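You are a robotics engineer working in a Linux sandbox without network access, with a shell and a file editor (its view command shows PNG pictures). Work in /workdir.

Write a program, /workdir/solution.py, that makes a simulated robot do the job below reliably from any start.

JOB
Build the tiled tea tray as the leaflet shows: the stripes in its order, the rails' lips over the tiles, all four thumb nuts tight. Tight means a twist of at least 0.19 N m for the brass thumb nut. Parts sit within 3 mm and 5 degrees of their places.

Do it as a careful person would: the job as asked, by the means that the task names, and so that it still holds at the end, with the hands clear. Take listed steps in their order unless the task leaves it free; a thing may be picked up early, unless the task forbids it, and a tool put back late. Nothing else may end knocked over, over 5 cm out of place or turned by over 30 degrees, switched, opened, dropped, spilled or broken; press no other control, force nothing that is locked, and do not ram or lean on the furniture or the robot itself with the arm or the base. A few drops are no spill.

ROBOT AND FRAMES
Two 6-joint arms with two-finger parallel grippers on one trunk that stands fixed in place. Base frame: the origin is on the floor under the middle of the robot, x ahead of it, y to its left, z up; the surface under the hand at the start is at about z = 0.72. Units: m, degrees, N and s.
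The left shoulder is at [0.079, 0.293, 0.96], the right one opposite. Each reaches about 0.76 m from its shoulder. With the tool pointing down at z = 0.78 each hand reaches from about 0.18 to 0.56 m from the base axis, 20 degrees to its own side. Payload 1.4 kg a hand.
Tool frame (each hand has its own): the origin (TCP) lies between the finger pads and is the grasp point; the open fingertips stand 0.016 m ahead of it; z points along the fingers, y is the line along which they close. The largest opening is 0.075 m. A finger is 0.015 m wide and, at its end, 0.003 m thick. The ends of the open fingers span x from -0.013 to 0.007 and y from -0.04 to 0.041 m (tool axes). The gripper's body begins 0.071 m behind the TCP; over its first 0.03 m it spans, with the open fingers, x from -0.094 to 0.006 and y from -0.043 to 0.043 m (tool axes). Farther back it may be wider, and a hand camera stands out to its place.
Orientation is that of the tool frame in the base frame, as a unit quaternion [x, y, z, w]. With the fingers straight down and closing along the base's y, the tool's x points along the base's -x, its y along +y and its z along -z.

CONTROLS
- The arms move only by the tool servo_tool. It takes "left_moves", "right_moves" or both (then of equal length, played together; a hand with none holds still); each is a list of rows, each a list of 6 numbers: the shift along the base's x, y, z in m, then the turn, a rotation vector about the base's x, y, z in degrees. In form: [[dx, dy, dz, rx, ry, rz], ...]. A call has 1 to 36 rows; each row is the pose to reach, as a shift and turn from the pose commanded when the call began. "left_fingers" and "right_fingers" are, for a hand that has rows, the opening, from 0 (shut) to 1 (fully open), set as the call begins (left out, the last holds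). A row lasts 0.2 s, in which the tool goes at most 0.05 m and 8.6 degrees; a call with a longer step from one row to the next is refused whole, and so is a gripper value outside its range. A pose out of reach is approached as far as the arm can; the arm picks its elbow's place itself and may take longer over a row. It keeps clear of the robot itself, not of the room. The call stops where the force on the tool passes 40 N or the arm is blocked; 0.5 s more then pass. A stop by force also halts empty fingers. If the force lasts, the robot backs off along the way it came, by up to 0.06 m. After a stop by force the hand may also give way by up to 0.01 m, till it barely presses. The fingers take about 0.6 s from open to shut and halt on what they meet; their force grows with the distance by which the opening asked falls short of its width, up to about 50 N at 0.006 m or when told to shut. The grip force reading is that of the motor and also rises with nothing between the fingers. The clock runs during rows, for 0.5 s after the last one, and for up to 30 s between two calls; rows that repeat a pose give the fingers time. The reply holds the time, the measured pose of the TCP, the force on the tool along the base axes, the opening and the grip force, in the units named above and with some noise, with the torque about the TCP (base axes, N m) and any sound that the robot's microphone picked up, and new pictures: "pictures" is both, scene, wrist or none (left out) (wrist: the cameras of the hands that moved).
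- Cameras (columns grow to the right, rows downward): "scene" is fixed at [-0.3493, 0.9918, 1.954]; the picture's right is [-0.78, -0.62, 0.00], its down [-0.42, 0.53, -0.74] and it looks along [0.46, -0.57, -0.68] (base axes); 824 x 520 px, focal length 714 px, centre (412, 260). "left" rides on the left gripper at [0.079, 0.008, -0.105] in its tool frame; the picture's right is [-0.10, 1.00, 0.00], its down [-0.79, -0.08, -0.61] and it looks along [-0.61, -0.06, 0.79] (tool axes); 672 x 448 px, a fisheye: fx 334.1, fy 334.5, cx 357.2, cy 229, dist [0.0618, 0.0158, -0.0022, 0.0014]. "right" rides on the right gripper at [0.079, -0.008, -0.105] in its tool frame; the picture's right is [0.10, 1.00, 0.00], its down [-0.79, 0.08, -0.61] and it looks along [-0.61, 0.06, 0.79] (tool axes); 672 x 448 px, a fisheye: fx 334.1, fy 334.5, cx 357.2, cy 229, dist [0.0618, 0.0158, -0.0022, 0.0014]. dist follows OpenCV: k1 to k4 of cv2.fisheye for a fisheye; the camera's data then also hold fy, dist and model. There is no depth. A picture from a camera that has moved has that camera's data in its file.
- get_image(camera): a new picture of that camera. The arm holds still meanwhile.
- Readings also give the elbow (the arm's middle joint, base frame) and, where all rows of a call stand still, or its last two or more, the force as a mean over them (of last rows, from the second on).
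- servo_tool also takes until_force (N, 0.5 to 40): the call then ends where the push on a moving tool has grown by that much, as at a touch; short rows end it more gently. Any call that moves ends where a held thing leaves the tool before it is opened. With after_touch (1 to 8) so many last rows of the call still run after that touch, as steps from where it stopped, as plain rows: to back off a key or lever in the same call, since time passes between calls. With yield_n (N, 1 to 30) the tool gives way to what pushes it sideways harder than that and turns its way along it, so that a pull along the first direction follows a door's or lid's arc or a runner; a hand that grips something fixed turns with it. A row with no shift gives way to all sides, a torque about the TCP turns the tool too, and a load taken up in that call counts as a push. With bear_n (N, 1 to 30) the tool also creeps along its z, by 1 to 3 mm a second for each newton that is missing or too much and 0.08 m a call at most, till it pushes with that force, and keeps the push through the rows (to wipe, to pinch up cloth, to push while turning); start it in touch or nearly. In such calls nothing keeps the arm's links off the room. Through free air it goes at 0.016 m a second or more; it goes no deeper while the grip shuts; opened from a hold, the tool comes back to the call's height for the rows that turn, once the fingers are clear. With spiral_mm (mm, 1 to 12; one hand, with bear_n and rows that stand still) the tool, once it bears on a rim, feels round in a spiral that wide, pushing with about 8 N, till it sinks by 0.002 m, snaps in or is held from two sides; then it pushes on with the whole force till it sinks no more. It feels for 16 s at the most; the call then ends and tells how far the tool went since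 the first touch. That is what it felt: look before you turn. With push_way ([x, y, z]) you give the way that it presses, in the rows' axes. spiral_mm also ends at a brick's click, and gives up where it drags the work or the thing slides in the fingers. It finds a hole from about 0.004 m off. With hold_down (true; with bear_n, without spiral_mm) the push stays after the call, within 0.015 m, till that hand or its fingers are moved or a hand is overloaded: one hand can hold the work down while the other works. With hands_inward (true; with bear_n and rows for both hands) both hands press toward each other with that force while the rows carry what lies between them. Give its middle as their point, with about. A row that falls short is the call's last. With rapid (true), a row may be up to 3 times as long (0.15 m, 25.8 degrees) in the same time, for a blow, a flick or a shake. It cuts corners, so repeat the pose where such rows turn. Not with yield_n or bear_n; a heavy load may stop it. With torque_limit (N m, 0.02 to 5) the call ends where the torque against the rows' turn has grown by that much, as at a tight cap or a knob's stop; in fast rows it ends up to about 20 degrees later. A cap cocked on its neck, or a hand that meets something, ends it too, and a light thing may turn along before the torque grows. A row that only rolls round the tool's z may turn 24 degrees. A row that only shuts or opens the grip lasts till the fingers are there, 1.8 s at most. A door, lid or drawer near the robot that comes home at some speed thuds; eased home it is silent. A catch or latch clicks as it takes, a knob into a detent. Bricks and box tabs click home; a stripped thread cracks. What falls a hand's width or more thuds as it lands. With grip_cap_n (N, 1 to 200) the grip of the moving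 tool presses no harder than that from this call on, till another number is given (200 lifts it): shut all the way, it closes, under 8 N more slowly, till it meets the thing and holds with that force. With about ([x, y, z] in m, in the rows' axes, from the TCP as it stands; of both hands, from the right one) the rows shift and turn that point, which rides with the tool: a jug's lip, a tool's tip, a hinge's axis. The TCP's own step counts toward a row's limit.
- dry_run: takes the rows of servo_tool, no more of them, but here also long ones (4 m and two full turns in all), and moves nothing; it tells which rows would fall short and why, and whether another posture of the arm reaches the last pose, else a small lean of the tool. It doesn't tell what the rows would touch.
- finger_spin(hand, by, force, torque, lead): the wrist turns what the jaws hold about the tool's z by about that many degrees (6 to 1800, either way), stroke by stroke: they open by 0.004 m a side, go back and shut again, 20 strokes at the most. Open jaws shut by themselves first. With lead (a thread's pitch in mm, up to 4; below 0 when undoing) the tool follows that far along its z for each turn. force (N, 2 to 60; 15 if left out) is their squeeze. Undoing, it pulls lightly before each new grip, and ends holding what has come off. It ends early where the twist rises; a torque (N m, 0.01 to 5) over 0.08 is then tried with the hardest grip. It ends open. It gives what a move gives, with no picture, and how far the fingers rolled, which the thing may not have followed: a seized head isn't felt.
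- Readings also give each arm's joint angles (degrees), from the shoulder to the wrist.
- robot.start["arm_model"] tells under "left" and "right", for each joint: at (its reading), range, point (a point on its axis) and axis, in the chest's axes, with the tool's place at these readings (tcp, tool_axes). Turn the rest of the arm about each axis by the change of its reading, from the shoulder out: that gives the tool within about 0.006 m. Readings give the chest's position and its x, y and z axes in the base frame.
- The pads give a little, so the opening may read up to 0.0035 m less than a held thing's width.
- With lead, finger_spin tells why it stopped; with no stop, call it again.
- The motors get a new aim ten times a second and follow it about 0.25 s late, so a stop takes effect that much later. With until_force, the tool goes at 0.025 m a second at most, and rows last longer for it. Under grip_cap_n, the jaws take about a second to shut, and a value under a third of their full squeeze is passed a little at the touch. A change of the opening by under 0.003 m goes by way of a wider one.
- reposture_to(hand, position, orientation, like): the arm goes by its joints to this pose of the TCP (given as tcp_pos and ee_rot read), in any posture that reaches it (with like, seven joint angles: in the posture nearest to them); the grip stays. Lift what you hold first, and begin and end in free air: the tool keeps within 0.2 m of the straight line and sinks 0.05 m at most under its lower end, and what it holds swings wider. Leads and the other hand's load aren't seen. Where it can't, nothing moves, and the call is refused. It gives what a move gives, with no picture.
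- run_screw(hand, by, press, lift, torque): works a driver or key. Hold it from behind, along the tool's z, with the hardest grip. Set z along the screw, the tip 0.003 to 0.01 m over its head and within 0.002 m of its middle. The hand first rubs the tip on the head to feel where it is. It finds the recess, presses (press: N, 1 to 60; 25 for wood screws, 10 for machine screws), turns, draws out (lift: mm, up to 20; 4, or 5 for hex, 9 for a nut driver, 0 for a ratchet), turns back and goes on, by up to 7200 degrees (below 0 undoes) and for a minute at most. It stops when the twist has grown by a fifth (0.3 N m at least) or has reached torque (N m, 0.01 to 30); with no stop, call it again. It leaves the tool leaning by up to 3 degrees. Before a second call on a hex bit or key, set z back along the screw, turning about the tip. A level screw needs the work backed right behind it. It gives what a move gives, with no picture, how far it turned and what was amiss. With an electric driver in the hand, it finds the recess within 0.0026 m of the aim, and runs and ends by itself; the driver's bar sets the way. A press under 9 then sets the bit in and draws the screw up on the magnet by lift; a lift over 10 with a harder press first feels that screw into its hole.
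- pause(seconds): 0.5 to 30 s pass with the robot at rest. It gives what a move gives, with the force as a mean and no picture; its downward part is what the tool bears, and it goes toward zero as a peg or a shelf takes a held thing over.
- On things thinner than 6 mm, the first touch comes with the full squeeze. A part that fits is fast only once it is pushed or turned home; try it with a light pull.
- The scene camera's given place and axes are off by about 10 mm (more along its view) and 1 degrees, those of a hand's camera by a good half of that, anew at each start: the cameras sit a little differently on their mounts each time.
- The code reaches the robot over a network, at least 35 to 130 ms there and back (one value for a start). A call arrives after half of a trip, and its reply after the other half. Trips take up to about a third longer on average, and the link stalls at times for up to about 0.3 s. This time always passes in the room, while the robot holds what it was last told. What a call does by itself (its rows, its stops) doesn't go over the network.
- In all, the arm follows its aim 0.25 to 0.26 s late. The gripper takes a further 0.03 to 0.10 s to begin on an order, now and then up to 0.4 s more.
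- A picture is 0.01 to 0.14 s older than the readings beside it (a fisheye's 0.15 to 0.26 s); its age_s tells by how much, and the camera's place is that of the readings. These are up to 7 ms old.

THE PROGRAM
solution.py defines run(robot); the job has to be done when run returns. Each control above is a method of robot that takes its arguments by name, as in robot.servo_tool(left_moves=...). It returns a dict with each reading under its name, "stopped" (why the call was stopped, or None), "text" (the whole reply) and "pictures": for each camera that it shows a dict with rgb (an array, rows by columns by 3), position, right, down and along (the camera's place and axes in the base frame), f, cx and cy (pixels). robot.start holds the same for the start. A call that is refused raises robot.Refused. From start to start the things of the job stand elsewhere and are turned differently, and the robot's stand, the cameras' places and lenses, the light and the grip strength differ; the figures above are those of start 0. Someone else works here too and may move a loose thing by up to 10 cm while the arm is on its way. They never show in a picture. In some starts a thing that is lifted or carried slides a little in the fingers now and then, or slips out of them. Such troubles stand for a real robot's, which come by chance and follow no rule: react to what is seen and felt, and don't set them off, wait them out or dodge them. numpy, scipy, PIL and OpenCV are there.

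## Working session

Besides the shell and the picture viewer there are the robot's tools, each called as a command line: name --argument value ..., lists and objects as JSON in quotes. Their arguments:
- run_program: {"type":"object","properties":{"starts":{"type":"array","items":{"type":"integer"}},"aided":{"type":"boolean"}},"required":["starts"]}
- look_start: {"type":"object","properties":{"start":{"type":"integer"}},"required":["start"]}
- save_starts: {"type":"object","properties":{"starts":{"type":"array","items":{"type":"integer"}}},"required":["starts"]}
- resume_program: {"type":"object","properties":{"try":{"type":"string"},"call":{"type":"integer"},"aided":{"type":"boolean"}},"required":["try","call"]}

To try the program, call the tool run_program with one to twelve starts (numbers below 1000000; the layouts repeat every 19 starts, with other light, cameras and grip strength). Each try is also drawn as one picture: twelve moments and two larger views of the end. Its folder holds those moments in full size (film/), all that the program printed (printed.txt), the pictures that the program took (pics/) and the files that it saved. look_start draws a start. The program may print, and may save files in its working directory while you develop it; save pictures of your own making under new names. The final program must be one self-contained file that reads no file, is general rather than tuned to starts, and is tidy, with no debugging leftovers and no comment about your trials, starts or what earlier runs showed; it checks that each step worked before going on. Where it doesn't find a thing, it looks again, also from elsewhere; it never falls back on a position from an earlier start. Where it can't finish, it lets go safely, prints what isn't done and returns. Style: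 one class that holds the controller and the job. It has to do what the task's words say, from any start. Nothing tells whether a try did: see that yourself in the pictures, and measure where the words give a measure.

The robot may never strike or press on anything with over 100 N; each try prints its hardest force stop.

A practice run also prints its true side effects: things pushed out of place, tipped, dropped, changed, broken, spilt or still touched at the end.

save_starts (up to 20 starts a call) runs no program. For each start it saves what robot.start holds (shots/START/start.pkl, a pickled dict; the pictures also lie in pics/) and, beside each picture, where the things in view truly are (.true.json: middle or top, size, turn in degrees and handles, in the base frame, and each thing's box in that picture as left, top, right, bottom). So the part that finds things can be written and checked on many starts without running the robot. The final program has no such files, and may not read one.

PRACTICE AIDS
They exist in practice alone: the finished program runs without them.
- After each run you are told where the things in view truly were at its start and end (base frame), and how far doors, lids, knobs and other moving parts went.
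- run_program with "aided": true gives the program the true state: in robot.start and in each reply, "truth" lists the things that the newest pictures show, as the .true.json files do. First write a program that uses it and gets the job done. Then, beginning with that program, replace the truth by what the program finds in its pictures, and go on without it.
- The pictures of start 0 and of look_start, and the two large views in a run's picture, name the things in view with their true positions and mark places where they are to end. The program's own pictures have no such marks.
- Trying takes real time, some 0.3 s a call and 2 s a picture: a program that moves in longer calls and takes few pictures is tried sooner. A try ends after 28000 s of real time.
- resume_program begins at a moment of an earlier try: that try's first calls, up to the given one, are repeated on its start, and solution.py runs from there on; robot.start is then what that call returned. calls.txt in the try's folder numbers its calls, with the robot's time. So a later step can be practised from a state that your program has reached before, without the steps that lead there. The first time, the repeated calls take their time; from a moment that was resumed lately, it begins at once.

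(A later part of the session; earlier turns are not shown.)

View /workdir/w/a.png

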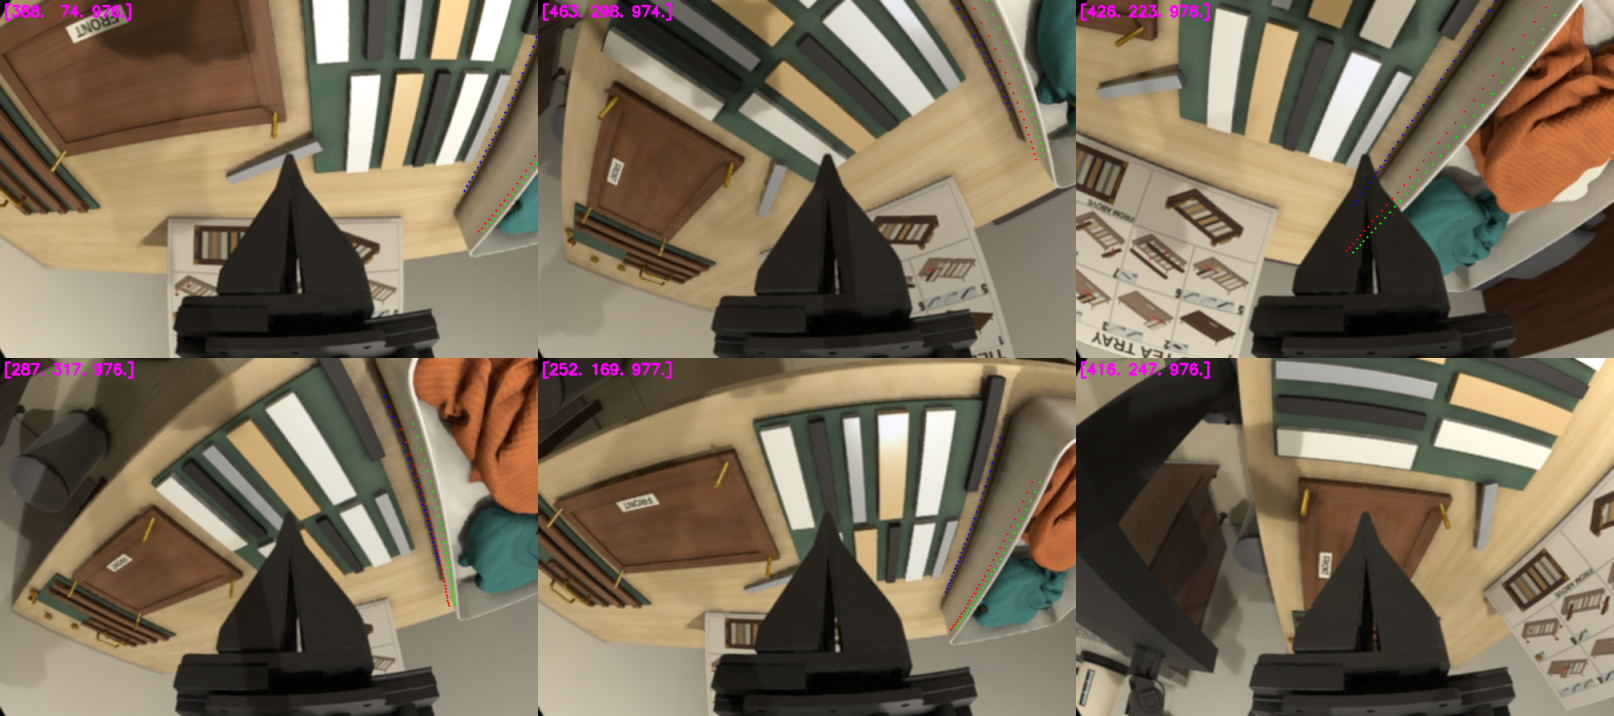

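```bash
cd /workdir; awk '/STEP 18/{f=1} f' runs/020_start141/log.txt | grep -E "STEP|TROUBLE|scan|PLAN|NUT ref|PECK|STROKE|TWIST|gripped" | cut -c1-170 | head -70
```

```text
 348  894.2 STEP 18 nut 1
 348  894.2 STROKE left 15 17
 349  904.0 PLAN nut [377.4 -421.7 720.0 0.5] right cost 0.16 off -2.23 rot [0.0 -8.0 0.0] spot [440.3 22.0 740.0 -89.1]
 352  908.2 gripped nut gap 24.30 of 25.60
 359  930.6 PLAN nut [441.3 22.2 740.0 0.0] left cost 0.00 off 0.00 rot [0.0 0.0 0.0] spot None
 364  937.2 gripped nut gap 24.20 of 25.60
 368  946.7 NUT reference 0.74 [-1.4 -1.9 0.7 -0.3 0.0 0.1]
 372  953.9 PECK nut aim [0.0 -0.0 0.4] at [-0.1 0.2 -7.5 0.1 0.3 0.2] ends [-7.5] [ True]
 373  955.7 STROKE left 15 17
 408 1080.9 TWIST idle 0.03 [18.0 36.0]
 410 1084.3 STEP 19 nut 2
 411 1091.1 PLAN nut [352.1 -69.8 720.0 0.5] left cost 0.48 off -2.23 rot [0.0 -8.0 0.0] spot None
 413 1094.2 gripped nut gap 24.70 of 25.60
 417 1105.1 NUT reference -4.65 [-4.0 2.7 -4.7 0.9 -0.2 -0.1]
 423 1114.2 PECK nut aim [0.0 -0.1 0.4] at [-0.1 0.1 -3.6 0.1 -0.1 0.3] ends [-3.6] [ True]
 424 1116.1 STROKE left 15 17
 425 1118.6 TROUBLE a nut has left its stud
 429 1128.5 scan [554.4 251.8 720.0] found nut [487.9 250.7 797.6 -10.2] 0.68 missing []
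 430 1142.0 TROUBLE the nut is not where it was
 434 1154.1 scan [486.5 251.9 720.0] found missing [('nut', None)]
 437 1166.7 scan [399.1 -233.6 720.0] found missing [('nut', None)]
 440 1181.1 scan [675.6 0.6 720.0] found missing [('nut', None)]
 443 1196.3 scan [678.6 -199.4 720.0] found missing [('nut', None)]
 445 1207.1 scan [520.7 -341.8 720.0] found missing [('nut', None)]
 447 1214.5 scan [538.3 -181.5 720.0] found missing [('nut', None)]
 450 1231.1 scan [405.4 16.5 720.0] found missing [('nut', None)]
 452 1240.3 scan [389.2 426.3 720.0] found nut [397.3 232.6 747.0 0.0] 0.58 missing []
 453 1250.8 TROUBLE the nut is not where it was
 457 1261.7 scan [397.1 232.6 720.0] found missing [('nut', None)]
 460 1277.4 scan [399.1 -233.6 720.0] found missing [('nut', None)]
 463 1292.0 scan [675.6 0.6 720.0] found missing [('nut', None)]
 466 1308.4 scan [678.6 -199.4 720.0] found missing [('nut', None)]
 468 1318.8 scan [520.7 -341.8 720.0] found missing [('nut', None)]
 470 1326.2 scan [538.3 -181.5 720.0] found missing [('nut', None)]
 473 1342.7 scan [405.4 16.5 720.0] found missing [('nut', None)]
 475 1351.9 scan [389.2 426.3 720.0] found nut [396.9 233.2 747.0 0.0] 0.53 missing []
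 476 1363.0 TROUBLE the nut is not where it was
 480 1373.9 scan [398.3 232.9 720.0] found nut [459.9 244.6 795.3 6.2] 0.40 missing [('nut', None)]
 483 1392.5 scan [399.1 -233.6 720.0] found missing [('nut', None)]
 486 1406.2 scan [675.6 0.6 720.0] found missing [('nut', None)]
 489 1422.0 scan [678.6 -199.4 720.0] found missing [('nut', None)]
 491 1432.5 scan [520.7 -341.8 720.0] found missing [('nut', None)]
 493 1439.9 scan [538.3 -181.5 720.0] found missing [('nut', None)]
 496 1456.6 scan [405.4 16.5 720.0] found nut [501.6 -85.4 759.0 0.0] 0.63 missing []
 497 1462.3 PLAN nut [346.7 -16.6 720.0 0.5] left cost 0.16 off -2.23 rot [0.0 -8.0 0.0] spot None
 500 1466.5 gripped nut gap 24.80 of 25.60
 504 1476.3 NUT reference 7.26 [-2.9 -3.5 7.3 -0.9 0.8 0.1]
 508 1482.8 PECK nut aim [0.0 -0.0 0.4] at [1.1 0.1 4.5 -0.1 -0.1 0.4] ends [4.5] [False]
 511 1488.3 PECK nut aim [-0.3 -0.1 0.2] at [0.5 0.3 4.3 -0.1 -0.0 0.0] ends [4.3] [False]
 516 1496.2 PECK nut aim [-0.6 -0.2 0.1] at [0.6 0.2 4.2 0.1 -0.0 -0.1] ends [4.2] [False]
 524 1507.9 PECK nut aim [-1.0 -0.2 0.1] at [0.5 0.1 4.2 0.0 -0.4 0.0] ends [4.2] [False]
 532 1519.9 PECK nut aim [-1.2 -0.1 -0.3] at [0.1 0.1 4.2 0.0 -0.6 -0.3] ends [4.2] [False]
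 536 1527.1 PECK nut aim [-1.4 0.1 0.2] at [-0.4 0.4 4.2 -0.1 0.1 0.2] ends [4.2] [False]
 542 1536.3 PECK nut aim [-1.7 -0.3 0.0] at [-0.4 0.2 4.0 0.1 -0.1 -0.1] ends [4.0] [False]
 550 1548.3 PECK nut aim [-2.0 -0.3 -0.1] at [-0.6 -0.0 4.1 0.1 -0.4 -0.1] ends [4.1] [False]
 554 1555.2 PECK nut aim [-2.1 0.1 0.5] at [-1.4 0.7 4.4 0.2 0.1 0.4] ends [4.4] [False]
 562 1567.3 PECK nut aim [-1.9 -0.6 0.2] at [-1.4 0.5 4.1 0.1 -0.0 0.1] ends [4.1] [False]
 562 1567.3 TROUBLE the nut does not go over its studs
 570 1587.1 PLAN nut [437.6 96.8 740.4 0.0] left cost 0.16 off -2.23 rot [0.0 -8.0 0.0] spot None
 573 1591.8 gripped nut gap 24.30 of 25.60
 577 1600.7 NUT reference 7.02 [-1.9 -2.4 7.0 -0.6 0.4 -0.1]
 586 1614.2 PECK nut aim [0.0 -0.0 0.4] at [1.0 1.6 3.8 0.6 0.4 0.3] ends [3.8] [False]
 594 1626.9 PECK nut aim [0.0 -0.2 -0.4] at [1.0 1.2 4.0 0.2 -0.2 -0.6] ends [4.0] [False]
 602 1639.7 PECK nut aim [-0.3 -0.2 0.3] at [0.7 0.7 3.7 -0.1 -0.6 0.3] ends [3.7] [False]
 609 1650.7 PECK nut aim [-0.3 -0.4 0.2] at [0.8 0.5 3.9 0.2 0.6 0.1] ends [3.9] [False]
 615 1660.1 PECK nut aim [-0.6 -0.4 -0.2] at [0.7 0.3 3.8 0.2 -0.3 -0.4] ends [3.8] [False]
 623 1672.5 PECK nut aim [-0.8 -0.4 -0.1] at [0.5 0.3 4.0 0.1 -0.0 -0.2] ends [4.0] [False]
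 631 1685.2 PECK nut aim [-1.2 -0.3 0.4] at [0.5 0.1 3.9 0.2 -0.3 0.4] ends [3.9] [False]
 639 1697.7 PECK nut aim [-1.2 -0.3 0.4] at [0.4 -0.0 3.8 0.1 -0.3 0.3] ends [3.8] [False]
 647 1710.0 PECK nut aim [-1.7 -0.3 0.0] at [0.1 -0.2 3.8 -0.0 -0.2 -0.2] ends [3.8] [False]
```

```bash
cd /workdir; awk '/STEP 20/{f=1} f' runs/020_start951/log.txt | grep -vE "wide register|^ *[0-9]+ +[0-9.]+ +nut " | cut -c1-170 | head -48;  awk '/STEP 21/{f=1} f' runs/020_start951/log.txt | grep -E "STEP|TROUBLE|scan|PLAN|NUT ref|PECK|STROKE|TWIST|gripped|SLID|PUSH" | cut -c1-170 | head -40
```

```text
 511 1378.6 STEP 20 nut 3
 511 1378.6 STROKE right 15 0
 511 1378.6 PUSH rail right [297.1 -309.4 747.0] [0.7 -0.7 0.0] 17.00 cost 0.00
 512 1382.8    . r [285.1 -303.2 766.6 42.8] lag [-0.4 0.1 -1.6 0.2 0.1 0.1] F [-0.1 0.4 0.6] Mz 0.02 G 42 gap 0.1   PIC 
 512 1382.8 look [-0.2 0.8 0.3 0.2 0.2 -0.1] fix [-0.2 0.8 0.3 0.2 0.2 -0.1] share 0.74
 513 1384.6    . r [284.7 -304.0 750.7 42.9] lag [-0.8 0.1 -1.2 0.1 -0.2 0.1] F [-0.3 -0.3 1.2] Mz 0.00 G 40 gap 0.1    
 514 1385.5    . r [284.9 -304.4 751.1 42.9] lag [-1.3 -0.2 -1.7 0.2 -0.3 0.2] F [-1.2 -0.6 -0.1] Mz 0.01 G 41 gap 0.1    
 515 1387.3    . r [290.3 -308.8 752.2 42.1] lag [-11.0 11.1 0.2 3.4 2.7 -0.9] F [-3.5 6.0 6.9] Mz 0.06 G 41 gap 0.1    
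 516 1388.3    . r [290.8 -309.5 751.9 42.4] lag [-19.2 19.5 -1.4 5.8 4.4 -1.2] F [-2.2 8.3 9.5] Mz 0.12 G 40 gap 0.1    
 517 1389.3    . r [291.6 -310.8 752.1 42.3] lag [-26.7 26.7 -3.8 8.4 6.1 -1.8] F [-6.6 13.8 3.2] Mz 0.13 G 41 gap 0.1    
 518 1390.2    . r [291.8 -311.3 751.7 42.4] lag [-34.2 33.7 -4.1 10.6 8.0 -2.2] F [-7.3 15.7 13.8] Mz 0.19 G 41 gap 0.1    
 519 1391.2    . r [300.7 -324.8 752.9 43.2] lag [-32.8 27.2 -7.5 8.8 7.4 -1.7] F [-1.9 11.5 2.8] Mz 0.18 G 41 gap 0.1    
 520 1393.8    . r [298.1 -318.0 767.4 43.2] lag [-1.3 -0.3 -0.6 -0.1 0.1 0.3] F [3.0 -1.2 -3.2] Mz 0.00 G 41 gap 0.1    
 521 1397.8    . r [357.1 -374.4 855.7 -17.3] lag [-0.2 0.5 -0.8 0.2 -0.3 0.5] F [-1.6 0.2 -0.1] Mz 0.01 G 41 gap 0.1   PIC 
 521 1397.8 board slid [-4.8 -1.0 -0.0 0.0 -0.0 0.5]
 521 1397.8 look [1.5 -0.1 0.3 0.0 0.3 -0.0] fix [1.5 -0.1 0.3 0.0 0.3 -0.0] share 0.74
 521 1397.8 SLID 17.87
 521 1397.8 STROKE right 0 3
 521 1397.8 PUSH rail right [307.0 -324.7 747.0] [0.7 -0.7 0.0] 17.00 cost 0.00
 522 1402.7    . r [296.5 -318.1 768.0 43.2] lag [1.2 0.4 -0.2 0.5 -0.3 0.1] F [-0.1 0.5 1.2] Mz -0.02 G 41 gap 0.1   PIC 
 522 1402.7 look [0.8 0.1 0.1 0.2 0.4 -0.1] fix [0.8 0.1 0.1 0.2 0.4 -0.1] share 0.74
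 523 1404.6    . r [295.8 -319.0 752.0 43.2] lag [1.4 -0.3 -0.0 0.4 0.3 -0.1] F [0.3 1.4 2.1] Mz 0.00 G 41 gap 0.1    
 524 1405.6    . r [294.0 -318.8 750.9 43.5] lag [0.8 -0.4 -1.2 0.4 0.2 0.3] F [1.2 0.1 -1.3] Mz -0.01 G 41 gap 0.1    
 525 1407.3    . r [298.8 -323.1 751.3 42.6] lag [-11.5 11.2 -0.9 3.1 2.4 -0.7] F [-3.8 5.1 2.7] Mz 0.07 G 41 gap 0.1    
 526 1408.3    . r [299.6 -324.2 751.1 42.6] lag [-19.8 19.3 -1.7 5.9 4.3 -1.2] F [-3.9 10.5 5.0] Mz 0.07 G 41 gap 0.1    
 527 1409.2    . r [300.2 -324.8 751.4 42.8] lag [-27.6 27.0 -3.0 8.5 6.3 -1.6] F [-5.5 9.9 5.2] Mz 0.15 G 41 gap 0.1    
 528 1410.2    . r [300.2 -325.7 750.9 43.0] lag [-35.6 33.9 -5.0 10.6 7.9 -1.8] F [-5.7 14.4 12.1] Mz 0.17 G 41 gap 0.1    
 529 1411.2    . r [321.7 -353.1 754.2 43.7] lag [-22.1 13.6 -6.3 4.3 5.0 -1.0] F [-3.7 2.5 -2.4] Mz 0.03 G 41 gap 0.1    
 530 1413.8    . r [321.6 -345.4 767.0 43.5] lag [0.3 -0.5 -1.4 -0.2 0.1 0.3] F [-0.7 -0.2 -1.0] Mz 0.00 G 41 gap 0.1    
 531 1417.8    . r [380.7 -400.8 855.9 -20.5] lag [0.1 0.0 -1.4 0.1 -0.1 0.4] F [-1.9 1.4 0.1] Mz 0.04 G 41 gap 0.1   PIC 
 531 1417.8 board slid [-3.5 -2.0 -0.0 0.0 -0.0 2.0]
 531 1417.8 look [0.3 0.3 1.0 -0.1 -0.1 -0.4] fix [1.5 -0.1 0.3 0.1 0.3 -0.5] share 0.72
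 531 1417.8 SLID 55.34
 532 1423.5    . r [-48.1 -732.6 848.2 -137.6] lag [0.5 -0.4 -3.4 -0.5 -0.1 0.3] F [-0.3 1.5 0.3] Mz 0.01 G 40 gap 0.1   PIC 
 532 1423.5 look [-0.0 0.0 0.0 0.0 0.0 0.0] fix [-0.0 0.0 0.0 0.0 0.0 0.0] share None
 533 1427.2    . r [-56.4 -718.7 852.7 -77.6] lag [0.2 -0.6 0.9 0.0 0.1 0.0] F [0.5 0.7 -0.8] Mz 0.01 G 41 gap 0.1   PIC 
 533 1427.2 look [0.0 0.0 0.0 0.0 0.0 0.0] fix [0.0 -0.0 0.0 0.0 0.0 0.0] share None
 533 1427.2 scan [-63.8 -731.1 720.0] found nut [-58.1 -725.7 735.3 0.0] 0.68 missing [('nut', None)]
 534 1433.3    . r [-44.6 -731.4 774.7 -18.3] lag [2.4 0.5 0.0 0.2 -0.1 -0.0] F [0.0 3.2 1.1] Mz -0.01 G 0 gap 37.1   PIC 
 534 1433.3 look [0.4 -2.1 -3.5 -0.0 -0.0 0.0] fix [0.4 -2.1 -3.5 -0.0 -0.0 0.0] share 0.67 focus 0.79 [-58.0 -724.7 720.0 0.0] tilt 0.00
 535 1438.8    . r [-60.0 -726.0 781.6 -106.7] lag [-0.5 0.0 2.2 0.1 0.2 0.2] F [0.6 -0.5 1.5] Mz -0.06 G 0 gap 37.1   PIC 
 535 1438.8 look [-0.7 1.2 3.6 -0.0 0.0 -0.0] fix [-0.3 -0.9 0.1 -0.1 -0.0 -0.0] share 0.46 focus 0.58 [-57.8 -724.2 720.0 0.0] tilt 0.00
 535 1438.8 PLAN nut [-57.8 -724.2 720.0 0.0] right cost 0.00 off 0.00 rot [0.0 0.0 0.0] spot None
 536 1440.8    . r [-60.3 -727.9 751.9 -106.6] lag [-1.0 -0.8 2.1 0.3 0.2 0.2] F [1.3 1.2 1.2] Mz 0.00 G 0 gap 37.1    
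 537 1441.7    . r [-58.7 -726.0 747.8 -106.7] lag [-0.3 0.4 -0.4 0.1 0.3 0.3] F [-1.2 -4.9 -0.9] Mz 0.01 G 0 gap 37.1    
 538 1442.7    . r [-59.3 -728.0 750.3 -107.0] lag [-0.4 -0.8 0.6 0.1 0.1 0.2] F [-0.6 -1.7 -0.2] Mz -0.01 G 0 gap 37.1    
 539 1444.1    . r [-59.3 -728.0 750.2 -107.0] lag [-0.4 -0.8 0.5 0.1 0.1 0.2] F [-0.2 -0.9 0.2] Mz 0.00 G 58 gap 24.5    
 539 1444.1 gripped nut gap 24.50 of 25.60
 589 1594.5 STEP 21 nut 4
 591 1603.0 scan [113.0 -603.9 720.0] found missing [('nut', None)]
 593 1611.1 scan [474.5 -629.7 720.0] found missing [('nut', None)]
 595 1619.3 scan [336.8 -774.8 720.0] found missing [('nut', None)]
 597 1627.3 scan [124.4 -766.3 720.0] found missing [('nut', None)]
 599 1634.3 scan [249.0 -664.0 720.0] found missing [('nut', None)]
 601 1642.9 scan [292.3 -429.4 720.0] found nut [301.4 -551.3 769.6 -42.8] 0.46 missing [('nut', None)]
 603 1658.7 scan [301.4 -551.3 720.0] found nut [332.9 -578.5 768.3 -24.7] 0.53 missing []
 604 1672.7 TROUBLE the nut is not where it was
 608 1684.7 scan [332.7 -578.7 720.0] found missing [('nut', None)]
 610 1697.8 scan [113.0 -603.9 720.0] found missing [('nut', None)]
 612 1706.1 scan [474.5 -629.7 720.0] found missing [('nut', None)]
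 614 1714.2 scan [336.8 -774.8 720.0] found missing [('nut', None)]
 616 1722.2 scan [124.4 -766.3 720.0] found missing [('nut', None)]
 618 1729.2 scan [249.0 -664.0 720.0] found missing [('nut', None)]
 620 1737.5 scan [292.3 -429.4 720.0] found nut [301.8 -552.2 770.1 -44.1] 0.48 missing []
 620 1737.5 TROUBLE the nut is out of reach
 624 1766.4 scan [301.8 -552.2 720.0] found nut [332.6 -577.3 766.7 -16.0] 0.53 missing []
 625 1778.7 TROUBLE the nut is not where it was
 629 1789.6 scan [333.7 -573.6 720.0] found nut [323.4 -573.6 766.5 2.2] 0.34 missing [('nut', None)]
 631 1802.8 scan [113.8 -601.5 720.0] found missing [('nut', None)]
 633 1811.8 scan [475.3 -625.4 720.0] found missing [('nut', None)]
 635 1819.9 scan [338.5 -771.2 720.0] found missing [('nut', None)]
 637 1828.0 scan [126.0 -763.8 720.0] found missing [('nut', None)]
 639 1835.0 scan [250.1 -660.8 720.0] found missing [('nut', None)]
 641 1843.1 scan [292.2 -426.0 720.0] found nut [302.1 -548.5 771.5 -42.2] 0.44 missing [('nut', None)]
 643 1859.1 scan [565.5 -120.3 720.0] found missing [('nut', None)]
 645 1868.1 scan [612.2 -479.6 720.0] found missing [('nut', None)]
 647 1878.1 scan [749.1 -333.8 720.0] found nut [547.4 -315.1 799.0 -37.0] 0.66 missing []
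 648 1887.4 TROUBLE the nut is not where it was
 652 1898.2 scan [547.3 -314.7 720.0] found nut [554.8 -310.7 776.0 -99.7] 0.52 missing []
 653 1910.5 TROUBLE the nut is not where it was
 657 1921.1 scan [555.2 -309.9 720.0] found nut [553.5 -313.9 776.7 -99.5] 0.46 missing [('nut', None)]
 659 1940.3 scan [113.8 -601.5 720.0] found nut [257.0 -468.9 739.9 0.0] 0.50 missing []
 659 1940.3 TROUBLE the nut is out of reach
 663 1954.5 scan [257.0 -468.9 720.0] found nut [280.7 -550.2 767.8 -18.1] 0.41 missing [('nut', None)]
 665 1972.5 scan [113.8 -601.5 720.0] found missing [('nut', None)]
 667 1981.2 scan [475.3 -625.4 720.0] found missing [('nut', None)]
 669 1989.3 scan [338.5 -771.2 720.0] found missing [('nut', None)]
 671 1997.2 scan [126.0 -763.8 720.0] found missing [('nut', None)]
```

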